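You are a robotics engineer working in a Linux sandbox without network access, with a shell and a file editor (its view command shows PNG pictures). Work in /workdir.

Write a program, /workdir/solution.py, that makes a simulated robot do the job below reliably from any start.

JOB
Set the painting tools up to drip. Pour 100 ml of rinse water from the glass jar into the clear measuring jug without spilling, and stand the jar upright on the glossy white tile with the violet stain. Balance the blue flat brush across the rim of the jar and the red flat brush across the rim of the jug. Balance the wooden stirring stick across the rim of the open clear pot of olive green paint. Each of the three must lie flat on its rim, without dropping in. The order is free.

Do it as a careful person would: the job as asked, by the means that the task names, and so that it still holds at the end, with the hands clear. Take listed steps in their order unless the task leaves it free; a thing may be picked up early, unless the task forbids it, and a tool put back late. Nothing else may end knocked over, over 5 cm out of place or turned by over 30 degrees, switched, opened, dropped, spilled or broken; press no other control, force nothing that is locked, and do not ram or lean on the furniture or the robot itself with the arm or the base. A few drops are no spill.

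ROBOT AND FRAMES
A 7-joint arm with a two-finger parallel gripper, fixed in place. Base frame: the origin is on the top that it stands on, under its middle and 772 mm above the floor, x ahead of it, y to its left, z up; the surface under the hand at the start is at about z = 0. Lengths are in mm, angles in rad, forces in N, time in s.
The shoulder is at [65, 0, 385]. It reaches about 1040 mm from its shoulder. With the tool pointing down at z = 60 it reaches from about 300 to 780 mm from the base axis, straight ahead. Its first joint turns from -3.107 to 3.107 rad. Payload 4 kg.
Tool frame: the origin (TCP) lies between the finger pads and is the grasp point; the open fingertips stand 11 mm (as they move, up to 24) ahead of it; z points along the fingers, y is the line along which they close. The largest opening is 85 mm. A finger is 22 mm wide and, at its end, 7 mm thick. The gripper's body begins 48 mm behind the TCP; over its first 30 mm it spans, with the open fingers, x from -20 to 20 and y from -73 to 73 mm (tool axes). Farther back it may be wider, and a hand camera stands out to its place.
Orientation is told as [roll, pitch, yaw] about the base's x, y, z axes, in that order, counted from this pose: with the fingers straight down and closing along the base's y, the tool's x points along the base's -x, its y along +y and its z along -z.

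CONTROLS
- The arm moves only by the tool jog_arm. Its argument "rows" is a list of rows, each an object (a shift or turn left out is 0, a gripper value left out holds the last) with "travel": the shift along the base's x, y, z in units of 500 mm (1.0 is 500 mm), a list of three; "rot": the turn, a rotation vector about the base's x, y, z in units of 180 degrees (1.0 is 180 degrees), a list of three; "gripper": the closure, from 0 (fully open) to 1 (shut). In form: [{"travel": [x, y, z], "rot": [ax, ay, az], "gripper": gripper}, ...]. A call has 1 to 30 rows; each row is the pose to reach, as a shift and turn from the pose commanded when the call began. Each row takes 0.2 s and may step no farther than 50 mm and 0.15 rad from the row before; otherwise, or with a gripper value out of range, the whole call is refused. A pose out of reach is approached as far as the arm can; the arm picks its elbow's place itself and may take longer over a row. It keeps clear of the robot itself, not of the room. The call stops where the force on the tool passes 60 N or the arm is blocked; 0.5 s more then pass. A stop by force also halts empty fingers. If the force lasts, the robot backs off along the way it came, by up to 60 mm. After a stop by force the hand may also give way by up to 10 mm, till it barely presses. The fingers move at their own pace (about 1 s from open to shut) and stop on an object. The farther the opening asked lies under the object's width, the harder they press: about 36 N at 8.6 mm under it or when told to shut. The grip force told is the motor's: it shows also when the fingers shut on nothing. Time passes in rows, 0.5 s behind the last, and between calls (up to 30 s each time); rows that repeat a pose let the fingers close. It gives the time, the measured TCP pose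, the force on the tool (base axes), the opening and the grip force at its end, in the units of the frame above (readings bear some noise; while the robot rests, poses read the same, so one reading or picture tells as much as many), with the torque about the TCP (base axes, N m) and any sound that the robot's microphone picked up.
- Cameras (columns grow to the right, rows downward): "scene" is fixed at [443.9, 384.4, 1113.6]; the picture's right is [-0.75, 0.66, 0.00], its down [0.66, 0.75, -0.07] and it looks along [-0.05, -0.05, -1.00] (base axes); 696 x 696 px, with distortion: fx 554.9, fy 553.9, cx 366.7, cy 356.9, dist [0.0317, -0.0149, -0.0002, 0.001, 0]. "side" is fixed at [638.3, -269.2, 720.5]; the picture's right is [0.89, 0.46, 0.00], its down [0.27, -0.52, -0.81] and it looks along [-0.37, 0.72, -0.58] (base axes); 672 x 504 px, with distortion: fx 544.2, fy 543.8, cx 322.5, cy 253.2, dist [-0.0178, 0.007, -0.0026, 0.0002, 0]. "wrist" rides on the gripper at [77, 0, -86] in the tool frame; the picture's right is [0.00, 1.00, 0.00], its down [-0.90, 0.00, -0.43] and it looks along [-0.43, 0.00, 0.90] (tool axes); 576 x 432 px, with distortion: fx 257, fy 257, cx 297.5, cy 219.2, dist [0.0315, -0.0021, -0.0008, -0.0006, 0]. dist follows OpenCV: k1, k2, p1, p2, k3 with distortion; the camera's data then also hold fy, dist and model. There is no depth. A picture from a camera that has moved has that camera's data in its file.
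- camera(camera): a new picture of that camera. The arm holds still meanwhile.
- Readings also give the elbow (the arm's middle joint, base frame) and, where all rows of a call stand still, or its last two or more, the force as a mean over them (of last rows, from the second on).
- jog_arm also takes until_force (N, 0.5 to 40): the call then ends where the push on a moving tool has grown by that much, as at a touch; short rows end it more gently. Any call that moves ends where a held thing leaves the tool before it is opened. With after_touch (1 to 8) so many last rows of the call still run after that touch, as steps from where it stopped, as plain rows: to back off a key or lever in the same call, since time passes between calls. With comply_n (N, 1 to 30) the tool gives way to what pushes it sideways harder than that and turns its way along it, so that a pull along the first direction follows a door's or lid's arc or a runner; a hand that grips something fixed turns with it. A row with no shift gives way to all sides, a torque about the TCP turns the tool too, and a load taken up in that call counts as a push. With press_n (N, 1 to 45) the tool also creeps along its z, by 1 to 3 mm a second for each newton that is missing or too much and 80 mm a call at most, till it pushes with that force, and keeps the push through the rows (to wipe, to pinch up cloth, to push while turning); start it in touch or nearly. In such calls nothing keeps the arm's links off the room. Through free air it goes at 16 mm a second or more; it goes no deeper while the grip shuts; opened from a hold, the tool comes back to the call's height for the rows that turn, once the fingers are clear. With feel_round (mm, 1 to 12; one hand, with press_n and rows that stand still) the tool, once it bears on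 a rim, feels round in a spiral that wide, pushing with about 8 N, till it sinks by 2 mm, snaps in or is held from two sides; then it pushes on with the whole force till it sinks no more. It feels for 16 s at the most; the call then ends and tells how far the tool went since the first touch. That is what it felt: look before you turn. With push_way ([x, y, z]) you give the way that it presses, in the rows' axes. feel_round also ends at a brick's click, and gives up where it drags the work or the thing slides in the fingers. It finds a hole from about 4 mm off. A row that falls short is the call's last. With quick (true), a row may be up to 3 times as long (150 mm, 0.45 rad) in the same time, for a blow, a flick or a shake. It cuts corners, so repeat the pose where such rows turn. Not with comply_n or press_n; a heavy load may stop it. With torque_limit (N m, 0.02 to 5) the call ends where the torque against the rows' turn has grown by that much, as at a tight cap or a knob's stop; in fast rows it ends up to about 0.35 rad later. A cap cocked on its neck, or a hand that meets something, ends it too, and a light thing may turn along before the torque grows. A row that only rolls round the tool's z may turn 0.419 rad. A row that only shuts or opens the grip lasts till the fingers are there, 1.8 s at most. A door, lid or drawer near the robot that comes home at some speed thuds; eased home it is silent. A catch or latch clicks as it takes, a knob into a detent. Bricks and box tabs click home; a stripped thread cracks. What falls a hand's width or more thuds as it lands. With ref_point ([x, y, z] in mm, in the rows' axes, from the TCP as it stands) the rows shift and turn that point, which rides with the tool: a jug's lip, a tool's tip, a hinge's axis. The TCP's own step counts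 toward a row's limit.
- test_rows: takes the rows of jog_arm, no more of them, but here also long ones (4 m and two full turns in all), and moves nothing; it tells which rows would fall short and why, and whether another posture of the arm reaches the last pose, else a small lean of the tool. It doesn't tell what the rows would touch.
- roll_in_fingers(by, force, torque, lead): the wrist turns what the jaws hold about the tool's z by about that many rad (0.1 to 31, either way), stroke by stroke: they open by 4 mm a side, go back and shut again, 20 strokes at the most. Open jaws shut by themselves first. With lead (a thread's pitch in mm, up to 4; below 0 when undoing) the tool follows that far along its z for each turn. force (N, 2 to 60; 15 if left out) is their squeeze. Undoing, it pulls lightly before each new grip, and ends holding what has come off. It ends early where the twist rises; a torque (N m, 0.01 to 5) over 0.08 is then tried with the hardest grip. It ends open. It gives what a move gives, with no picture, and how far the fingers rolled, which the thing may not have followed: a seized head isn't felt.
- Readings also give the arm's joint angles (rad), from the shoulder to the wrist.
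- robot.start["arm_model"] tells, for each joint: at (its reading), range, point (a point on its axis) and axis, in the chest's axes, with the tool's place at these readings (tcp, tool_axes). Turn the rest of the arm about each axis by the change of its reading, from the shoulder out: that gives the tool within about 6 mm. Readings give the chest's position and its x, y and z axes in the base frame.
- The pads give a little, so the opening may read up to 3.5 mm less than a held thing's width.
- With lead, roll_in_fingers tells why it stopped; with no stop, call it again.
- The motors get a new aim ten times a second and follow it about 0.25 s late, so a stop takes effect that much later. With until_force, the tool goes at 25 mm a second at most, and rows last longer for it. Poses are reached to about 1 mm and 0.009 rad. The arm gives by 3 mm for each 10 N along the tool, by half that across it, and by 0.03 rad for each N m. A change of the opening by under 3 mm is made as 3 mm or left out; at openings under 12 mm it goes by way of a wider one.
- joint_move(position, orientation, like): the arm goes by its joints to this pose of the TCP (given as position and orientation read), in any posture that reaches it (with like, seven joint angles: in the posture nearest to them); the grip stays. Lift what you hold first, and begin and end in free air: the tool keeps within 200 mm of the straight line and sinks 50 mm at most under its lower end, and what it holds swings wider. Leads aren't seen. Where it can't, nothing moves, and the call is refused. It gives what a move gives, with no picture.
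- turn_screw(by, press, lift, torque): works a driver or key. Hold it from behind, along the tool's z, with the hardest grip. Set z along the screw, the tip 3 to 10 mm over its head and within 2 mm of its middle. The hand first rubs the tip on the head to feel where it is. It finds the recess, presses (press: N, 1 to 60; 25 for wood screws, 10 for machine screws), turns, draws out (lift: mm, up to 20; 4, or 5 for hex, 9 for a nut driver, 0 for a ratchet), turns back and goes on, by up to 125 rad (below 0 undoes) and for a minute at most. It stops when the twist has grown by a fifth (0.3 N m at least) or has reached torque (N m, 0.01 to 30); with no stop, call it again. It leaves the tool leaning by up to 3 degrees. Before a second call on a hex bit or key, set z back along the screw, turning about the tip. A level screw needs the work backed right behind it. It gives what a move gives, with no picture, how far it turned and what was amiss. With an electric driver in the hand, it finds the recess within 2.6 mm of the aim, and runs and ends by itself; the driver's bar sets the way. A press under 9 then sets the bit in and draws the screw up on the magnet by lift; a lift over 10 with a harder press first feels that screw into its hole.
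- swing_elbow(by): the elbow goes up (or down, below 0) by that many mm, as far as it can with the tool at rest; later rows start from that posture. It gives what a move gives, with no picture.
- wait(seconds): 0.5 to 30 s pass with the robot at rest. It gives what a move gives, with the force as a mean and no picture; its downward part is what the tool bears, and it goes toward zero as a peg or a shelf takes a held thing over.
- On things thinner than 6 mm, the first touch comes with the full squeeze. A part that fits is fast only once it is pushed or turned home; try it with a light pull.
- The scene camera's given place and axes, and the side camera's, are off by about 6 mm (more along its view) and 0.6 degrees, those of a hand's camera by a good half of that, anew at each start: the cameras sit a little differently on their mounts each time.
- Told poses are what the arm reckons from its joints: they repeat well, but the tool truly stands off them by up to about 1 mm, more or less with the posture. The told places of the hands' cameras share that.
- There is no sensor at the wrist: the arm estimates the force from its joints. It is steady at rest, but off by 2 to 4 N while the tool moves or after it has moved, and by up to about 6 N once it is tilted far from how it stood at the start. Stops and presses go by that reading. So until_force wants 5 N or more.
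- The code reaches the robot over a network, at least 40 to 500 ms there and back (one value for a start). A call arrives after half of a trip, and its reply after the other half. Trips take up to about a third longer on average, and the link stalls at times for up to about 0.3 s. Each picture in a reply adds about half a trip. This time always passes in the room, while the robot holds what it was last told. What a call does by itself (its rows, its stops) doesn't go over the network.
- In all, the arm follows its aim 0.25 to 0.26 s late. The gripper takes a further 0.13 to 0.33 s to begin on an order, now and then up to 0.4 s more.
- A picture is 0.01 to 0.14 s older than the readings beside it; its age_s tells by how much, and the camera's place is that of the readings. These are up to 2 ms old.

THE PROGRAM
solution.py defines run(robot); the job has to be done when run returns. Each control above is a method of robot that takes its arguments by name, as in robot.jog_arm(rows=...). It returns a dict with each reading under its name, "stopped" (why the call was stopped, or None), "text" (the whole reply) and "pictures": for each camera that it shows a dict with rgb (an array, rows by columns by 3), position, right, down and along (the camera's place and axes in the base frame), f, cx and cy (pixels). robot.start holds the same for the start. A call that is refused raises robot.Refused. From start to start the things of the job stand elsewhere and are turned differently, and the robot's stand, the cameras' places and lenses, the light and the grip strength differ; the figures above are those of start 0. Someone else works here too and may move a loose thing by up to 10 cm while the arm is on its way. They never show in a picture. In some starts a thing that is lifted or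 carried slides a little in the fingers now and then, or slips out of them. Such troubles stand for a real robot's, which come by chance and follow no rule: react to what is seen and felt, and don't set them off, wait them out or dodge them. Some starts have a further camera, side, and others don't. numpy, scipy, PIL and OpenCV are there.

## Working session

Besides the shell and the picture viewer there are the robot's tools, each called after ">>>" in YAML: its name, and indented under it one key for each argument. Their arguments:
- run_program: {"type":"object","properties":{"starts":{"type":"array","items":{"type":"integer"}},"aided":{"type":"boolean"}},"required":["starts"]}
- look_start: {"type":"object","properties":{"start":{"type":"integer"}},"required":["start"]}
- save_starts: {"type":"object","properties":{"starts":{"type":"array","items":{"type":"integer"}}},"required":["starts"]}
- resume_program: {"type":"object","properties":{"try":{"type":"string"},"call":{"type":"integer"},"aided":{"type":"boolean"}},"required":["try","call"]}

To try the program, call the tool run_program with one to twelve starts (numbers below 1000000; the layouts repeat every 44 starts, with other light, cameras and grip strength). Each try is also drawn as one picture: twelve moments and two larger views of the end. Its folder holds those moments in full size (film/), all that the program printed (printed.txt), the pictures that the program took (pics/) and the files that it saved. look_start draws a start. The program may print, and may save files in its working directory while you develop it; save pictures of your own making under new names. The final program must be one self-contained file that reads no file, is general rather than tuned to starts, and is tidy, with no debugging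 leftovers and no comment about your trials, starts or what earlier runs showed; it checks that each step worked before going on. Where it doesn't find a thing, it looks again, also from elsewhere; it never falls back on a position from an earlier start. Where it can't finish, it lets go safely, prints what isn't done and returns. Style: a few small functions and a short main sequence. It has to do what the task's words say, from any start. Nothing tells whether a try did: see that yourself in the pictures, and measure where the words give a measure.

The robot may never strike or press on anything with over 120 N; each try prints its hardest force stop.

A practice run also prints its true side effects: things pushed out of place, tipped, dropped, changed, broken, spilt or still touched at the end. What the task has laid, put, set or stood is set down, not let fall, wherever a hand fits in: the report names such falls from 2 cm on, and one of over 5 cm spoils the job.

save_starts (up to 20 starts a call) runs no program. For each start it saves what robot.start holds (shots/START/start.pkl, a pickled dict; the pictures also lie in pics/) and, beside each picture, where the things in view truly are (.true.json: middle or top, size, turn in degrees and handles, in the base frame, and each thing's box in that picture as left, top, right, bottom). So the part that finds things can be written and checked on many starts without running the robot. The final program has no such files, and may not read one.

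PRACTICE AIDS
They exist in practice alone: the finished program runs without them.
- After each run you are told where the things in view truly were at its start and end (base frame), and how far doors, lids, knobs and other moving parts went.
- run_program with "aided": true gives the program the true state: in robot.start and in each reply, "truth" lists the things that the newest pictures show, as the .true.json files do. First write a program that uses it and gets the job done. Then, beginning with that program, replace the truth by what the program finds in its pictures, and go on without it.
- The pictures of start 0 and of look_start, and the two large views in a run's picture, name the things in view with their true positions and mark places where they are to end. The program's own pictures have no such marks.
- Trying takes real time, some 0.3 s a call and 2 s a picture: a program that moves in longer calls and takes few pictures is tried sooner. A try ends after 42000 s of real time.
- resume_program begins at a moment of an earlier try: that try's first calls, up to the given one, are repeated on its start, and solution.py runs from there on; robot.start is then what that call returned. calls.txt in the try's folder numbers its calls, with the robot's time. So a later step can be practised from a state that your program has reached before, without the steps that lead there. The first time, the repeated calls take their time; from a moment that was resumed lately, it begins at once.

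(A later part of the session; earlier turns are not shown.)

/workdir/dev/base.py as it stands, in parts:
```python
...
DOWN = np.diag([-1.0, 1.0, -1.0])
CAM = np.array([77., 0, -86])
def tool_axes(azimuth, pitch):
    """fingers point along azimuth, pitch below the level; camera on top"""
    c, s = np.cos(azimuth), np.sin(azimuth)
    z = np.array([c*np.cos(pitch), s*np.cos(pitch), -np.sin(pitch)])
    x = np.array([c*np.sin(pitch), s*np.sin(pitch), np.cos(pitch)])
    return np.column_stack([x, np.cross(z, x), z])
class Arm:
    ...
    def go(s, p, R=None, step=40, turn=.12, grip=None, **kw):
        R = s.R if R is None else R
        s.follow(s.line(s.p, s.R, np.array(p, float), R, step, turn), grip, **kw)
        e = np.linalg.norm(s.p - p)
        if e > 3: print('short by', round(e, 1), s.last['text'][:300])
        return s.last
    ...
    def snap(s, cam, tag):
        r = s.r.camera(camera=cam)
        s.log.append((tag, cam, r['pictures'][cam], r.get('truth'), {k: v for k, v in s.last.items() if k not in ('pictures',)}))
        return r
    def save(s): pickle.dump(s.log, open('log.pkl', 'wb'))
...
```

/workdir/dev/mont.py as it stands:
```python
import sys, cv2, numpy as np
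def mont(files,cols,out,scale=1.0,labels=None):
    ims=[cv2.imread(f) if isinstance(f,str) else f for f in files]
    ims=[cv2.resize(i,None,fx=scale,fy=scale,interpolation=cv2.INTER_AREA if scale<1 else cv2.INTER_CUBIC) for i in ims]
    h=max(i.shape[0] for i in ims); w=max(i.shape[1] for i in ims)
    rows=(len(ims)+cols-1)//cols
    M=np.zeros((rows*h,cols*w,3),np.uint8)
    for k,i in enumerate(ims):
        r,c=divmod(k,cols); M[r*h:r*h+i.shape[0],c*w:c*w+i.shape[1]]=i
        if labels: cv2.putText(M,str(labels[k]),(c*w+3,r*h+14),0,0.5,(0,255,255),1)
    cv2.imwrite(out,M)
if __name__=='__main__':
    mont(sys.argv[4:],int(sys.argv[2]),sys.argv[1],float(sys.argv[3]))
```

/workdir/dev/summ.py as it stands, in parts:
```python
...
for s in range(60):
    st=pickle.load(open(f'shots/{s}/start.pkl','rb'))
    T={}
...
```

View /workdir/runs/004_start0/film.png

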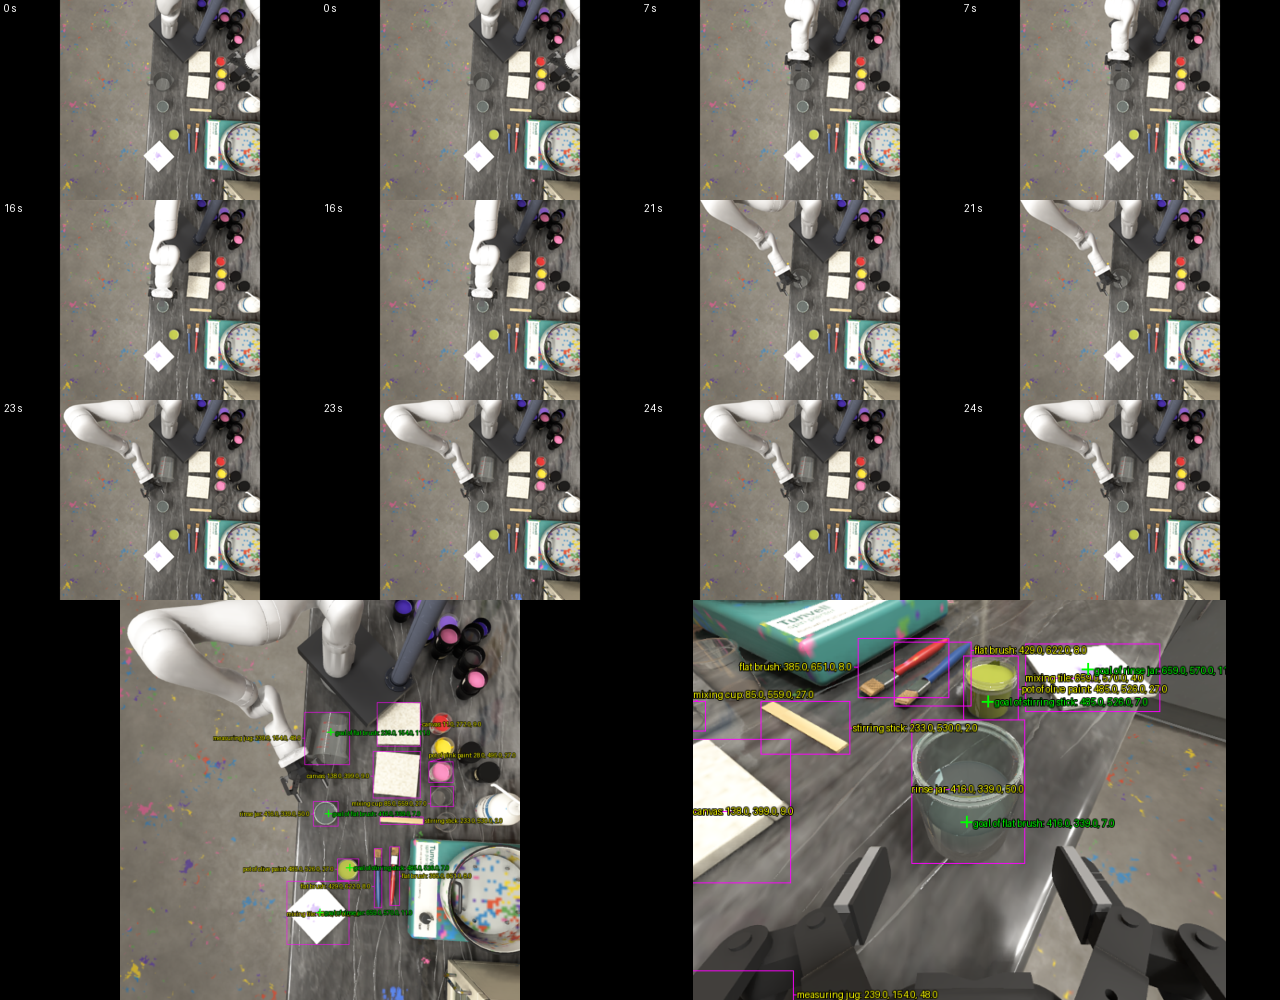

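View /workdir/view/a.png

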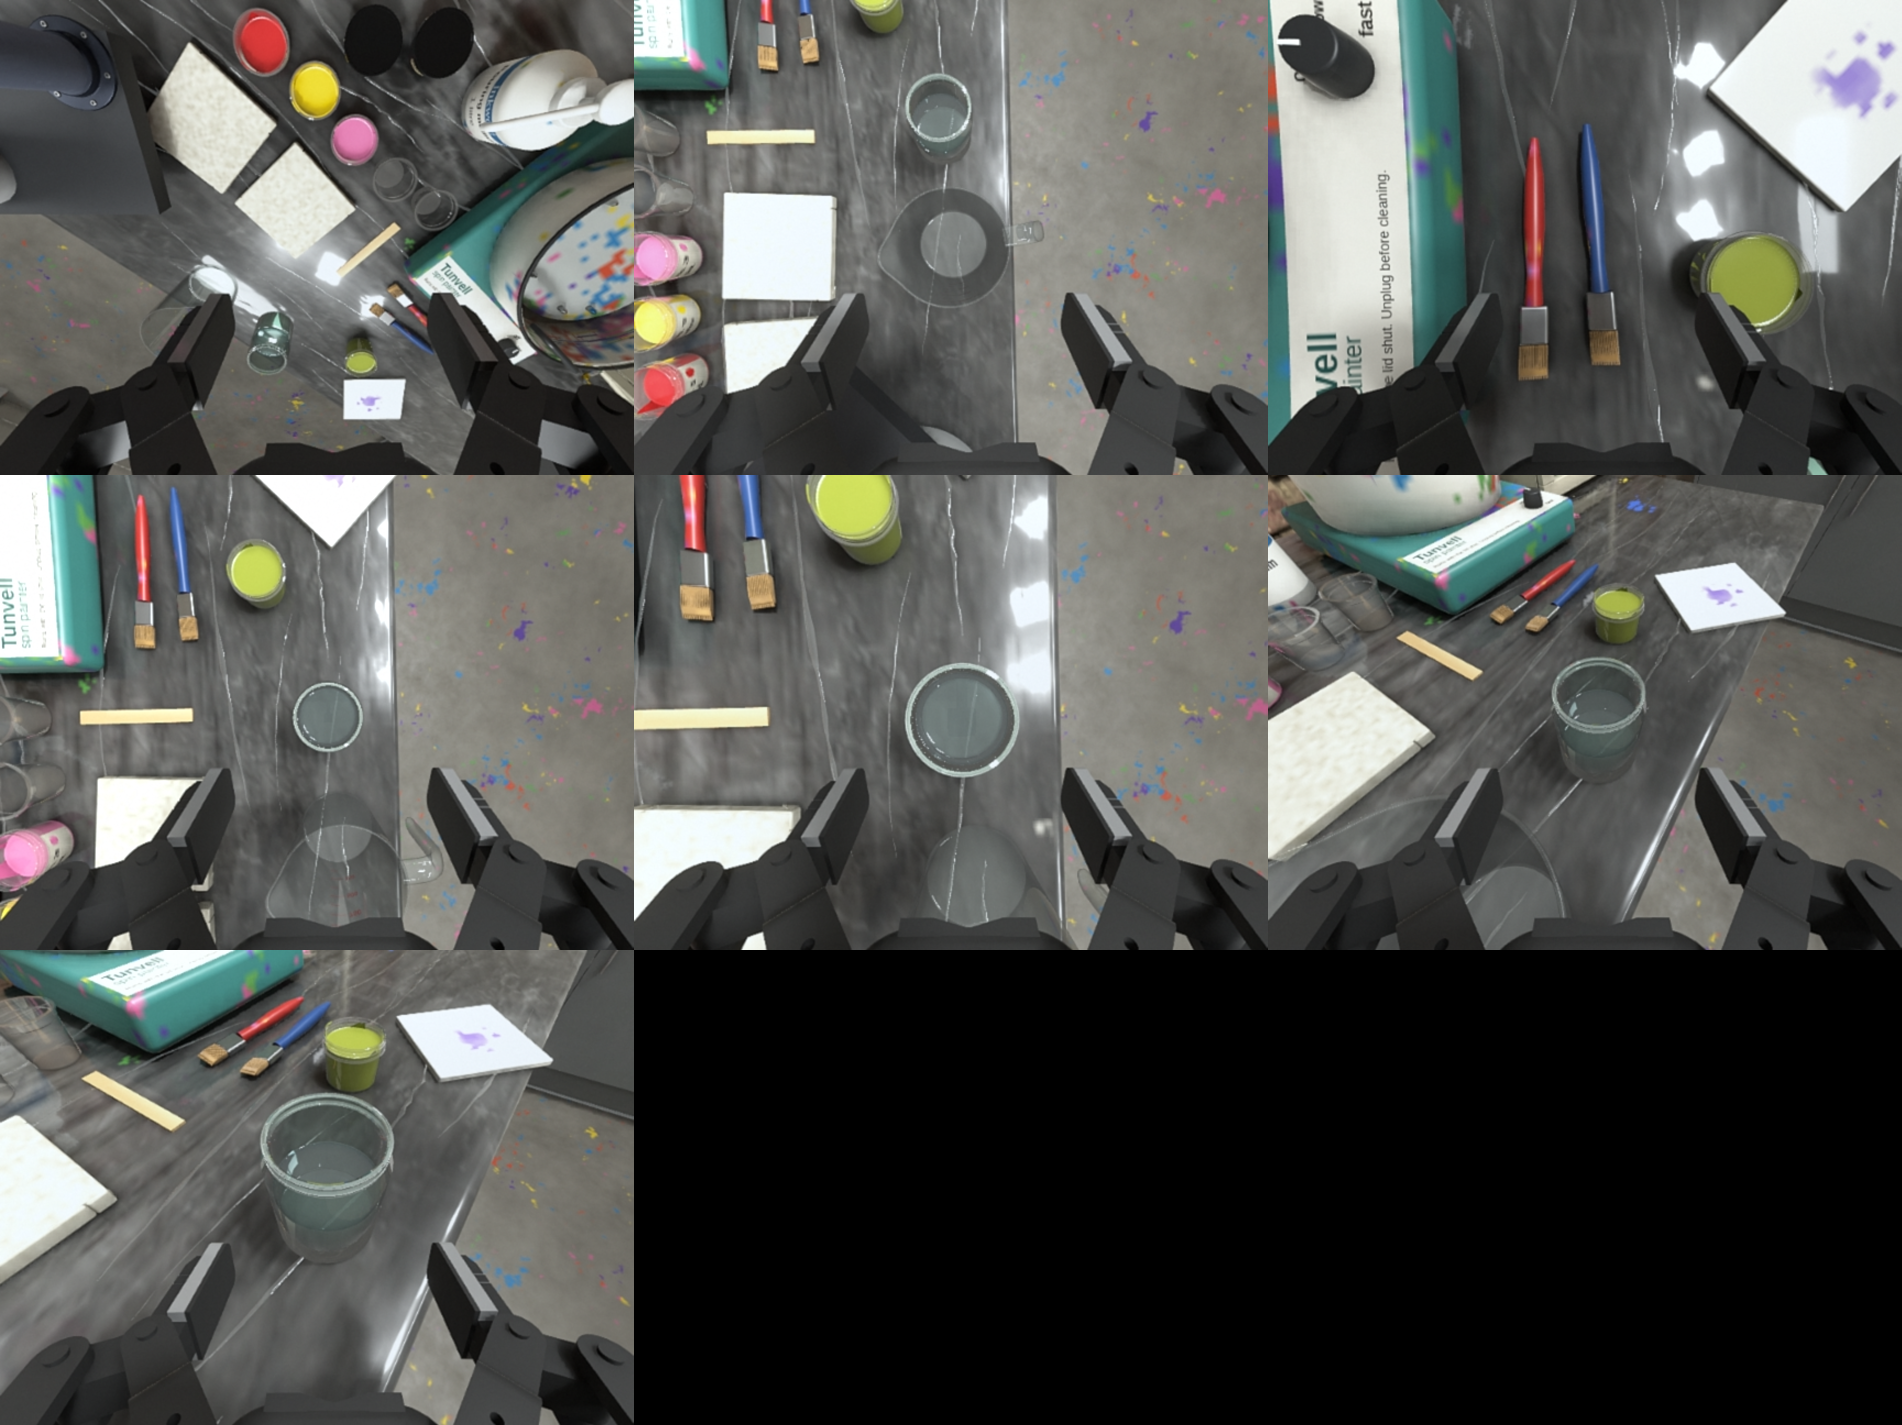

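```bash
cd /workdir; cat dev/base.py > solution.py; cat >> solution.py <<'E'
def run(robot):
    a = Arm(robot); st = robot.start
    T = {}
    jar = np.array([552., 342, 0]); jug = np.array([294., 248, 0]); pot = np.array([403., 444, 0])
    def look(t, az, pitch, d, tag, via=None):
        R = tool_axes(np.radians(az), np.radians(pitch))
        along = R @ np.array([-.43, 0, .9])
        p = t - along*d - R @ CAM
        if via:
            a.go([*a.p[:2], via]); a.go([*p[:2], via], R)
        a.go(p, R)
        print(tag, a.last['position'], a.last['joint angles'], a.last['contact_force'], a.last['time'])
        a.snap('wrist', tag)
    Z = np.array([0, 0, 1.])
    try:
        a.go([400, 300, 400], a.R)
        look(jug + 145*Z, 45, 65, 200, 'jug top', 400)
        look(np.array([478., 636, 8]), 50, 65, 190, 'brush top', 350)
        look(pot + 54*Z, 50, 65, 160, 'pot top', 300)
        look(jar + 100*Z, 45, 65, 150, 'jar top', 300)
        look(jar + 60*Z, 90, 20, 200, 'jar 20', 300)
        look(jar + 60*Z, 90, 5, 170, 'jar 5')
        look(jar + 30*Z, 90, -10, 190, 'jar -10')
        a.snap('side', 'side')
        look(jar + 60*Z, 90, 5, 220, 'jar 5 far')
        a.go(a.p + 250*Z)
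        look(jug + 90*Z, 140, 10, 260, 'jug 10', 330)
        look(jug + 60*Z, 140, 5, 220, 'jug 5')
        a.snap('side', 'side')
        a.go(a.p + 250*Z)
    finally:
        a.save()
E
```

```text
(no output)
```

>>> run_program:
  starts: [34]
  aided: true

```text
start 34: the program ran to its end; ended at 50 s after 37 calls; force stops 0; side effects: stir stick lies in olive pot, not on its rim; picture: runs/005_start34/film.png
truly, at the start (base frame, mm): rinse jar middle [552.0, 342.0, 50.0], turned 107.0 degrees; measuring jug middle [294.0, 248.0, 73.0], turned 53.0 degrees; mixing tile middle [810.0, 626.0, 4.0], turned 140.0 degrees; flat brush middle [499.0, 622.0, 8.0], turned -132.0 degrees; stirring stick middle [395.0, 350.0, 2.0], turned -47.0 degrees; pot of olive paint middle [403.0, 444.0, 27.0], turned -83.0 degrees; flat brush middle [456.0, 651.0, 8.0], turned -137.0 degrees; pouring medium pump middle [57.0, 690.0, 200.0], slid to -0.0 (shut 0.0, open 13.0); pot lid middle [-18.0, 513.0, 50.0], turned 45.0 degrees; pot of pink paint middle [-173.0, 342.0, 83.0], turned -7.0 degrees
truly, at the end (base frame, mm): rinse jar middle [552.0, 342.0, 50.0], turned 107.0 degrees; measuring jug middle [294.0, 248.0, 73.0], turned 53.0 degrees; mixing tile middle [810.0, 626.0, 4.0], turned 140.0 degrees; flat brush middle [499.0, 622.0, 8.0], turned -132.0 degrees; stirring stick middle [395.0, 350.0, 2.0], turned -47.0 degrees; pot of olive paint middle [403.0, 444.0, 27.0], turned -83.0 degrees; flat brush middle [456.0, 651.0, 8.0], turned -137.0 degrees; canvas middle [209.0, 400.0, 9.0], turned 42.0 degrees
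truly, parts that move: pouring medium pump slides from 0 (shut) to 13 (open) mm: -0 at the start, -0 to -0 on the way, -0 at the end; speed dial turns from 0 (shut) to 120 (open) degrees: 0 at the start, 0 to 0 on the way, 0 at the end; spin painter lid turns from 0 (shut) to 98 (open) degrees: -0 at the start, -0 to -0 on the way, -0 at the end; heat switch turns from 8 (shut) to -8 (open) degrees: 8 at the start, 8 to 8 on the way, 8 at the end; spin platter turns from 0 (shut) to 360 (open) degrees: -0 at the start, -0 to -0 on the way, -0 at the end
short by 30.8 time: 11.7
position: [271.9, 225.9, 264.8]
orientation: [0.0, 0.433, -2.36]
contact_force: [-2.2, -0.9, 0.8]
torque: [0.2, -0.2, -0.09]
finger_gap: 85.1
finger_force: 0.1
joint angles: [0.885, 0.007, 0.049, 2.536, 0.134, 0.169, -0.18]
elbow: [66.0, -1.1, 806.2]
out of reach, approached as far as the
jug top [271.9, 225.9, 264.8] [0.885, 0.007, 0.049, 2.536, 0.134, 0.169, -0.18] [-2.2, -0.9, 0.8] 11.7
brush top [457.2, 610.8, 86.6] [1.023, 1.077, 0.012, 1.255, 0.134, 0.377, -0.262] [-1.7, -0.2, 1.9] 17.8
pot top [383.0, 419.4, 102.8] [0.965, 0.787, 0.058, 2.026, 0.159, -0.106, -0.223] [-1.4, 0.3, 2.3] 23.3
jar top [529.6, 319.3, 138.8] [0.429, 0.759, -0.162, 1.876, 0.028, 0.091, 0.229] [0.2, -1.2, -0.3] 28.1
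jar 20 [551.8, 257.0, 100.5] [-0.682, 1.742, -1.176, 1.548, 0.215, 0.593, 1.77] [-1.3, -1.3, 2.0] 34.7
jar 5 [551.1, 274.8, 62.4] [-0.684, 2.056, -1.286, 1.337, 0.201, 0.796, 1.986] [-2.7, -1.5, 3.1] 36.7
short by 3.6 time: 38.0
position: [552.5, 257.4, 23.4]
orientation: [-3.088, 1.398, 1.625]
contact_force: [-3.3, -1.3, 8.1]
torque: [-0.46, 0.38, -0.46]
finger_gap: 85.1
finger_force: 0.1
joint angles: [-0.599, 2.197, -1.206, 0.986, -0.127, 1.173, 2.33]
elbow: [339.1, -201.9, 143.1]
joints allow a turn about the
jar -10 [552.5, 257.4, 23.4] [-0.599, 2.197, -1.206, 0.986, -0.127, 1.173, 2.33] [-3.3, -1.3, 8.1] 38.0
short by 3.0 time: 39.4
position: [552.3, 231.6, 84.3]
orientation: [0.058, 1.483, -1.52]
contact_force: [-3.9, -0.4, 2.7]
torque: [-0.04, 0.09, -0.57]
finger_gap: 85.1
finger_force: 0.1
joint angles: [-0.716, 1.868, -1.061, 1.375, -0.176, 0.846, 2.234]
elbow: [359.1, -271.9, 267.0]
joints allow a turn about the
jar 5 far [552.3, 231.6, 84.3] [-0.716, 1.868, -1.061, 1.375, -0.176, 0.846, 2.234] [-3.9, -0.4, 2.7] 39.4
jug 10 [400.1, 158.2, 149.6] [-0.511, 1.655, -1.038, 1.21, 0.126, 1.641, 2.121] [1.1, -1.8, 0.6] 46.2
jug 5 [378.4, 178.3, 87.6] [-0.469, 1.812, -1.002, 1.133, 0.148, 1.642, 2.197] [0.5, -2.3, 2.3] 47.3
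```

```bash
cd /workdir; ls runs/005_start34/pics/*.png | tr '\n' ' '; python3 dev/mont.py view/a.png 3 1.1 $(ls runs/005_start34/pics/*wrist.png | tail -n +2) runs/005_start34/pics/0[1-9]*side.png
```

```text
runs/005_start34/pics/000_scene.png runs/005_start34/pics/000_side.png runs/005_start34/pics/000_wrist.png runs/005_start34/pics/007_wrist.png runs/005_start34/pics/012_wrist.png runs/005_start34/pics/017_wrist.png runs/005_start34/pics/021_wrist.png runs/005_start34/pics/026_wrist.png runs/005_start34/pics/029_wrist.png runs/005_start34/pics/031_wrist.png runs/005_start34/pics/032_side.png runs/005_start34/pics/034_wrist.png runs/005_start34/pics/040_wrist.png runs/005_start34/pics/042_wrist.png runs/005_start34/pics/044_side.png 
```

View /workdir/view/a.png

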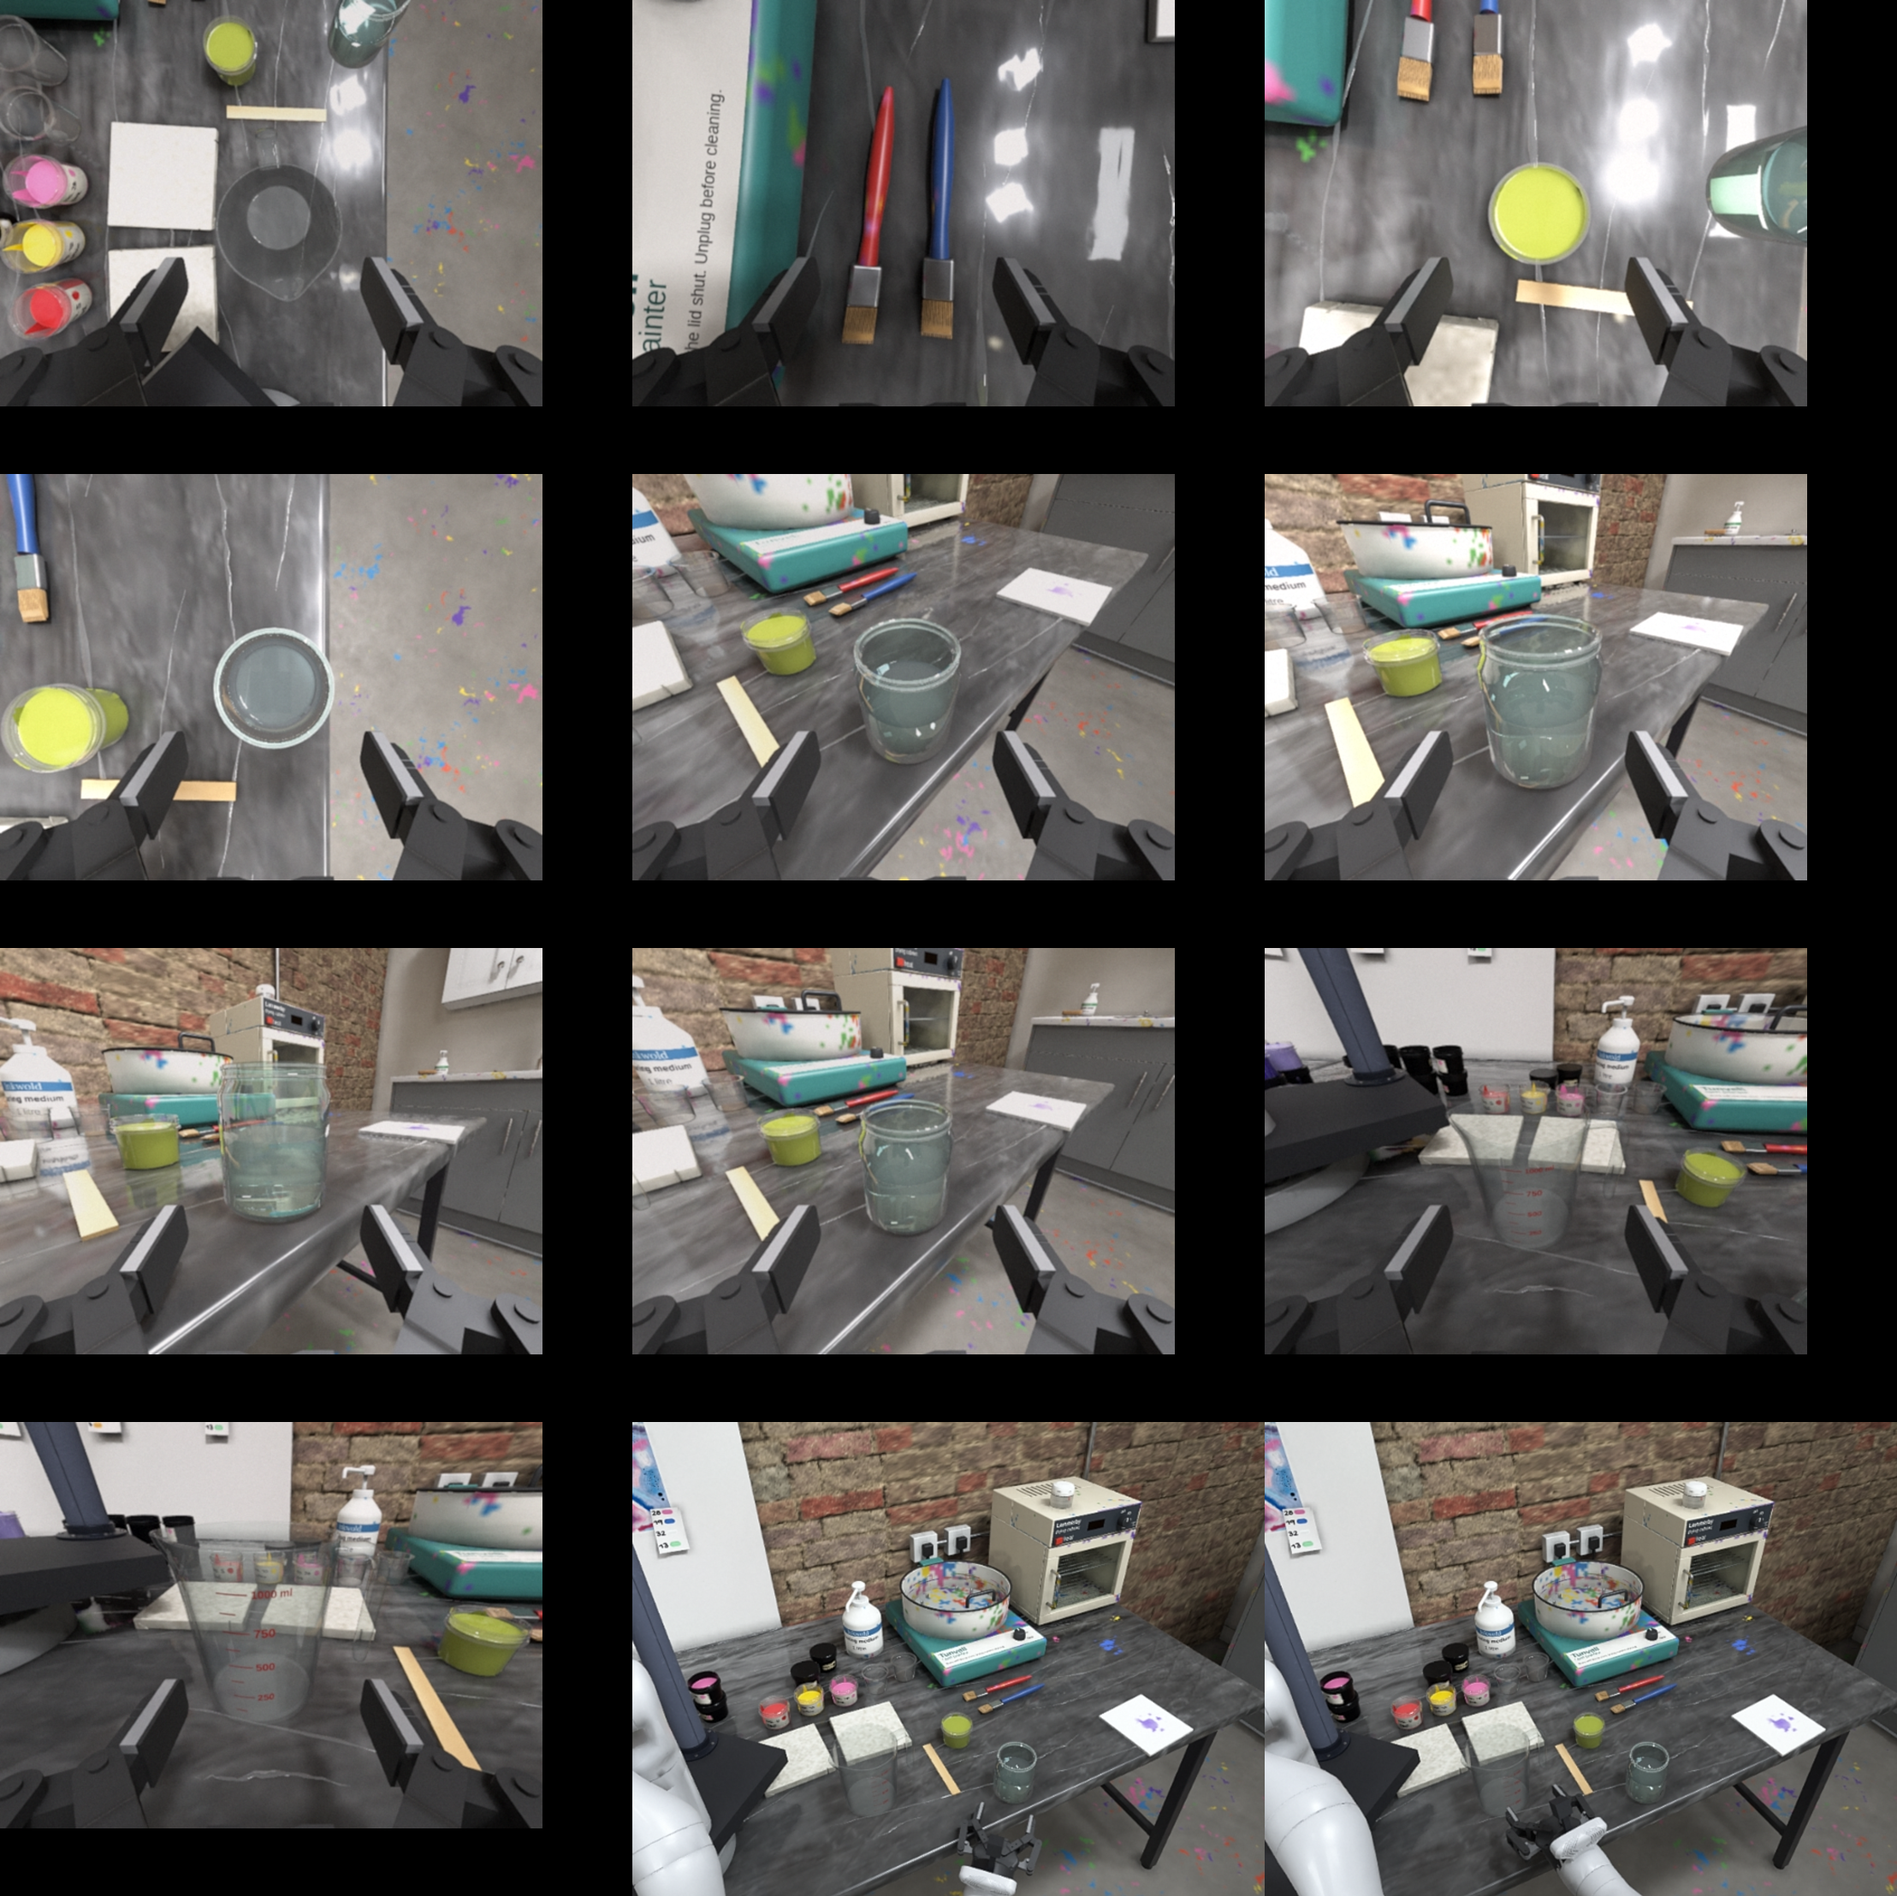

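```bash
cd /workdir; cat > dev/cam.py <<'E'
import numpy as np, cv2, pickle, sys
sys.path.insert(0,'/workdir/dev')
from mont import mont
def project(c, P):
    d = np.asarray(P, float) - c['position']
    z = d @ c['along']; x = d @ c['right']/z; y = d @ c['down']/z
    k1,k2,p1,p2,k3 = c['dist']; r2 = x*x+y*y; g = 1+r2*(k1+r2*(k2+r2*k3))
    u = x*g+2*p1*x*y+p2*(r2+2*x*x); v = y*g+p1*(r2+2*y*y)+2*p2*x*y
    return np.stack([c['f']*u+c['cx'], c['fy']*v+c['cy']], -1)
def plane(c, o, ex, ey, w, h, res):
    u = np.arange(-w/2, w/2, res); v = np.arange(h/2, -h/2, -res)
    P = np.array(o,float) + u[None,:,None]*np.array(ex,float) + v[:,None,None]*np.array(ey,float)
    px = project(c, P).astype(np.float32)
    return cv2.remap(c['rgb'], px[...,0], px[...,1], cv2.INTER_CUBIC)[...,::-1].copy()
def grid(im, w, h, res, step=10, off=(0,0)):
    for x in np.arange(-200,201,step):
        c=int(round((x+w/2)/res))
        if 0<=c<im.shape[1]:
            for y in np.arange(-200,201,step):
                r=int(round((h/2-y)/res))
                if 0<=r<im.shape[0]: cv2.circle(im,(c,r),1,(0,255,255) if x and y else (0,0,255),-1)
            cv2.putText(im,str(int(x+off[0])),(c-8,10),0,.35,(0,255,255),1)
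    for y in np.arange(-200,201,step):
        r=int(round((h/2-y)/res))
        if 0<=r<im.shape[0]: cv2.putText(im,str(int(y+off[1])),(0,r+3),0,.35,(0,255,255),1)
    return im
def stretch(im, lo=1, hi=99):
    a,b=np.percentile(im,[lo,hi]); return np.clip((im.astype(float)-a)*255/(b-a),0,255).astype(np.uint8)
def load(run): 
    return {(t):(p,tr,l) for t,c,p,tr,l in pickle.load(open(f'/workdir/runs/{run}/log.pkl','rb'))}
E
python3 - <<'E'
import sys; sys.path.insert(0,'dev')
from cam import *
L=load('005_start34')
ims=[]
c=L['jar -10'][0]; print(c['position'])
ims.append(grid(stretch(plane(c,[552,342,50],[1,0,0],[0,0,1],120,130,.17)),120,130,.17,off=(0,50)))
c=L['jar 5'][0]; print(c['position'])
ims.append(grid(stretch(plane(c,[552,342,50],[1,0,0],[0,0,1],120,130,.17)),120,130,.17,off=(0,50)))
c=L['jar top'][0]; print(c['position'])
ims.append(grid(stretch(plane(c,[552,342,100],[1,0,0],[0,1,0],100,100,.17)),100,100,.17))
c=L['jug top'][0]; print(c['position'])
a=np.radians(53); ex=[np.cos(a),np.sin(a),0]; ey=[-np.sin(a),np.cos(a),0]
ims.append(grid(stretch(plane(c,[294,248,145],ex,ey,200,160,.29),5,80),200,160,.29))
c=L['jug 5'][0]; print(c['position'])
ims.append(grid(stretch(plane(c,[294,248,70],ex,[0,0,1],200,190,.29),1,90),200,190,.29,off=(0,70)))
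c=L['pot top'][0]; print(c['position'])
ims.append(grid((plane(c,[403,444,54],[1,0,0],[0,1,0],100,100,.17)),100,100,.17))
mont(ims,3,'view/a.png')
E
```

```text
[553.9 158.9  83.9]
[552.  195.1 146.6]
[553.9 342.1 248.8]
[296.4 249.1 375. ]
[439.8 126.9 171.7]
[405.2 444.4 213.2]
```

View /workdir/view/a.png

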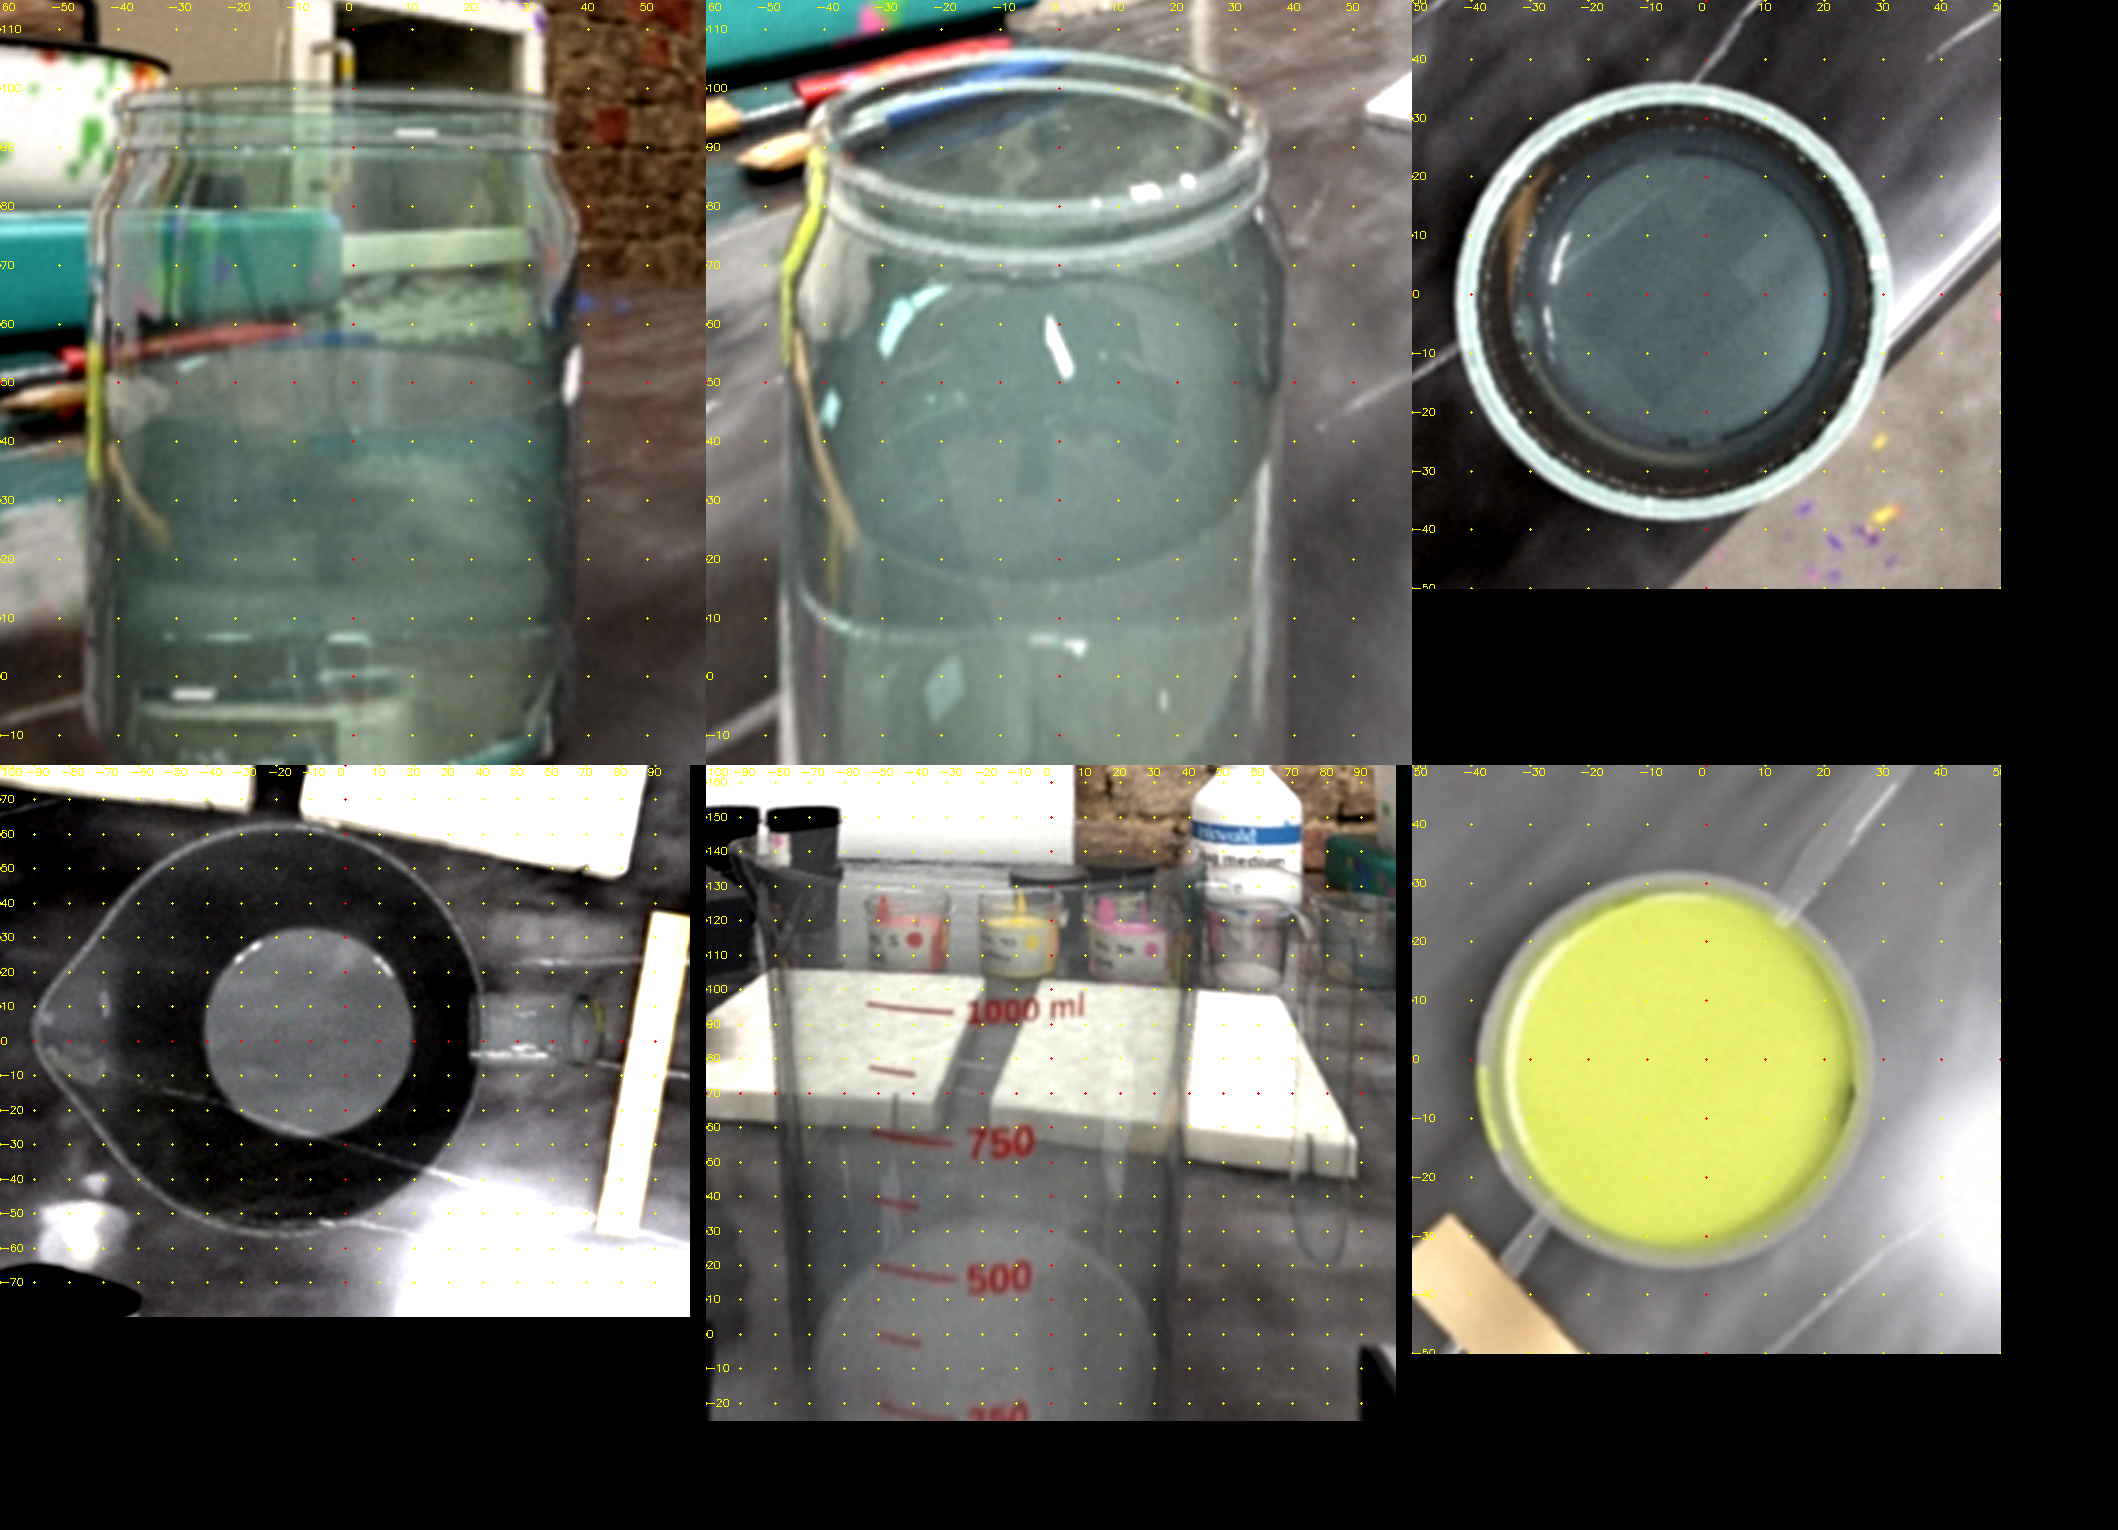

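```bash
cd /workdir; python3 - <<'E'
import sys; sys.path.insert(0,'dev')
from cam import *
def g2(im,w,h,res,step):
    for x in np.arange(-1000,1001,step):
        c=int((x+w/2)/res); r=int((h/2-x)/res)
        if 0<=c<im.shape[1]: im[::4,c]=(0,255,255); cv2.putText(im,str(x),(c+2,10),0,.35,(0,255,255),1)
        if 0<=r<im.shape[0]: im[r,::4]=(0,255,255); cv2.putText(im,str(x),(2,r-2),0,.35,(0,255,255),1)
    return im
ims=[]
for s in [1,4,35]:
    st=pickle.load(open(f'shots/{s}/start.pkl','rb'))
    c=st['pictures']['scene']; print(c['position'])
    ims.append(g2(plane(c,[0,0,100],[1,0,0],[0,1,0],600,600,1),600,600,1,50))
L=load('005_start34')
c=L['brush top'][0]
a=np.radians(-132); ex=[np.cos(a),np.sin(a),0]; ey=[-np.sin(a),np.cos(a),0]
b=grid(plane(c,[499,622,8],ex,ey,220,130,.2),220,130,.2)
mont(ims,3,'view/a.png'); cv2.imwrite('view/b.png',b)
E
```

```text
[ 606.8  167.7 1176.2]
[ 549.2  440.7 1069.6]
[  48.9 -651.9 1214.2]
```

View /workdir/view/a.png

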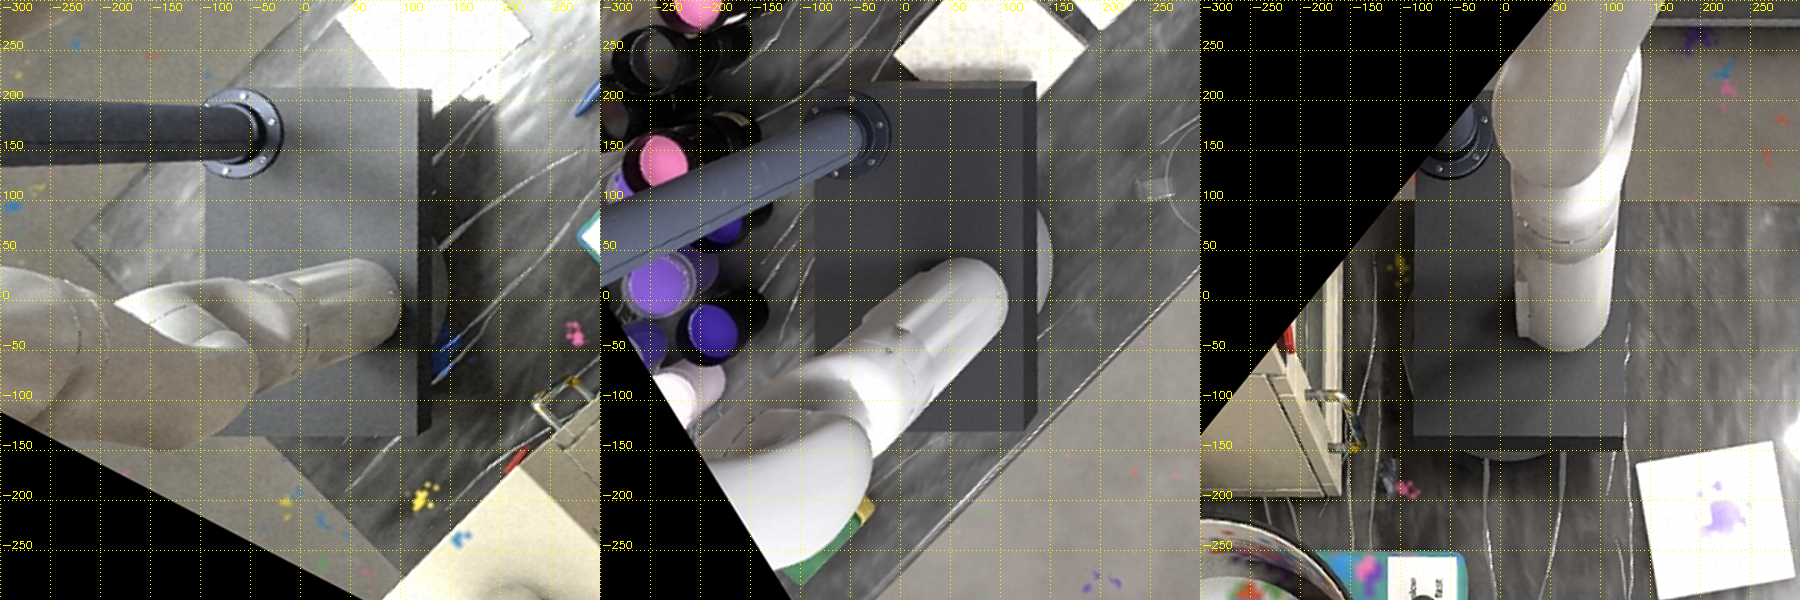

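View /workdir/view/b.png

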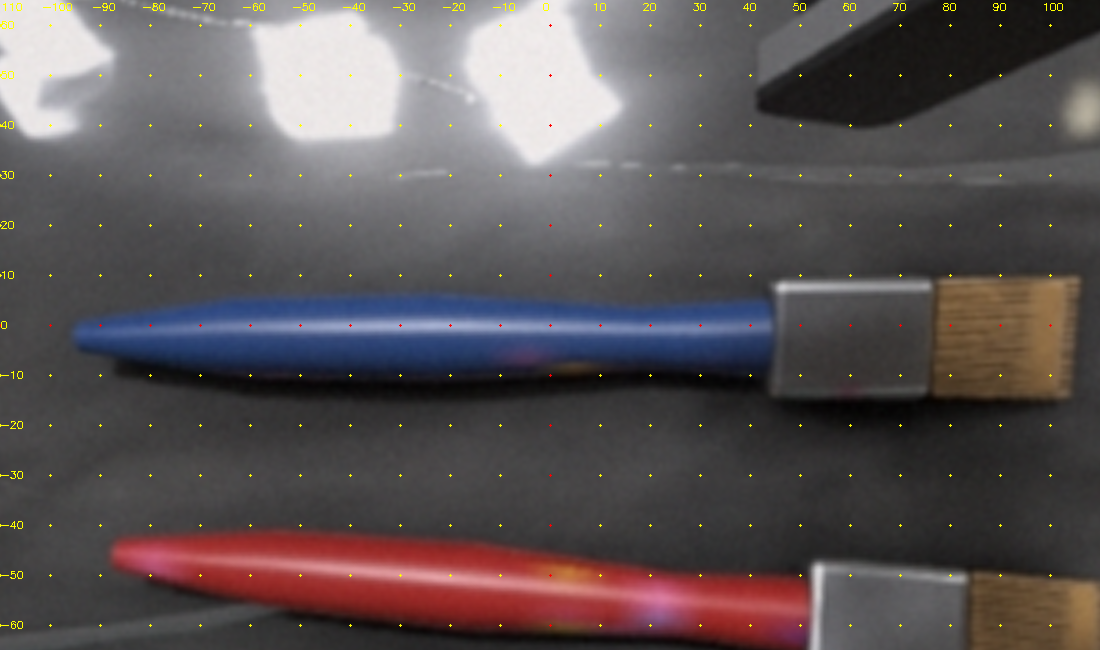

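```bash
cd /workdir; cat > dev/kin_test.py <<'E'
import sys; sys.path.insert(0,'dev')
from base import *
from cam import load
SHOULDER=np.array([60.,0,385]); UPPER,FORE,HAND=420.8,314.3,309.5
def postures(p,R):
    reach=p-HAND*R[:,2]-SHOULDER; d=np.linalg.norm(reach); u=reach/d
    if not 250<d<734: return np.zeros((0,7))
    a=(UPPER**2-FORE**2+d*d)/(2*d)
    side=np.cross([0,0,1],u); side/=np.linalg.norm(side)
    sw=np.linspace(-1.5,1.5,301)[:,None]
    up=a*u+np.sqrt(UPPER**2-a*a)*(np.cos(sw)*np.cross(u,side)+np.sin(sw)*side)
    z=up/UPPER; fz=(reach-up)/FORE
    y=np.cross(z,fz); y/=np.linalg.norm(y,axis=1,keepdims=True)
    A=Rot.from_matrix(np.stack([np.cross(y,z),y,z],-1)).as_euler('ZYZ')
    F=Rot.from_matrix(np.stack([np.cross(y,fz),y,fz],-1))
    W=(F.inv()*Rot.from_matrix(R*[-1,-1,1])).as_euler('ZYZ')
    q=np.column_stack([A*[1,1,-1],np.arccos((z*fz).sum(1)),W*[-1,1,-1]])
    q2=q*[1,1,1,1,1,-1,1]+[0,0,0,0,np.pi,0,np.pi]
    return (np.vstack([q,q2])+np.pi)%(2*np.pi)-np.pi
for run in ['004_start0','005_start34']:
  for t,(pic,tr,l) in load(run).items():
    R=Rot.from_euler('xyz',l['orientation']).as_matrix()@DOWN
    Q=postures(np.array(l['position']),R); q=np.array(l['joint angles'])
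    k=np.abs(Q-q).sum(1).argmin(); print(t,np.round(Q[k]-q,2))
E
python3 dev/kin_test.py
```

```text
jug top [ 2.08  0.32  2.24 -0.   -0.46  0.09  0.51]
brush top [ 0.    0.   -0.   -0.    0.01 -0.   -0.01]
jar top [ 0.02 -0.    0.02  0.   -0.01 -0.    0.01]
jar top near [ 0.01  0.    0.01 -0.    0.05 -0.   -0.05]
jar 30 [-0.   -0.   -0.01  0.01 -0.01  0.    0.01]
jar 30 near [ 0.   -0.01 -0.    0.01 -0.   -0.    0.  ]
scene [ 0.   -0.01 -0.    0.01 -0.   -0.    0.  ]
Traceback (most recent call last):
  File "/workdir/dev/kin_test.py", line 24, in <module>
    k=np.abs(Q-q).sum(1).argmin(); print(t,np.round(Q[k]-q,2))
ValueError: attempt to get argmin of an empty sequence
```

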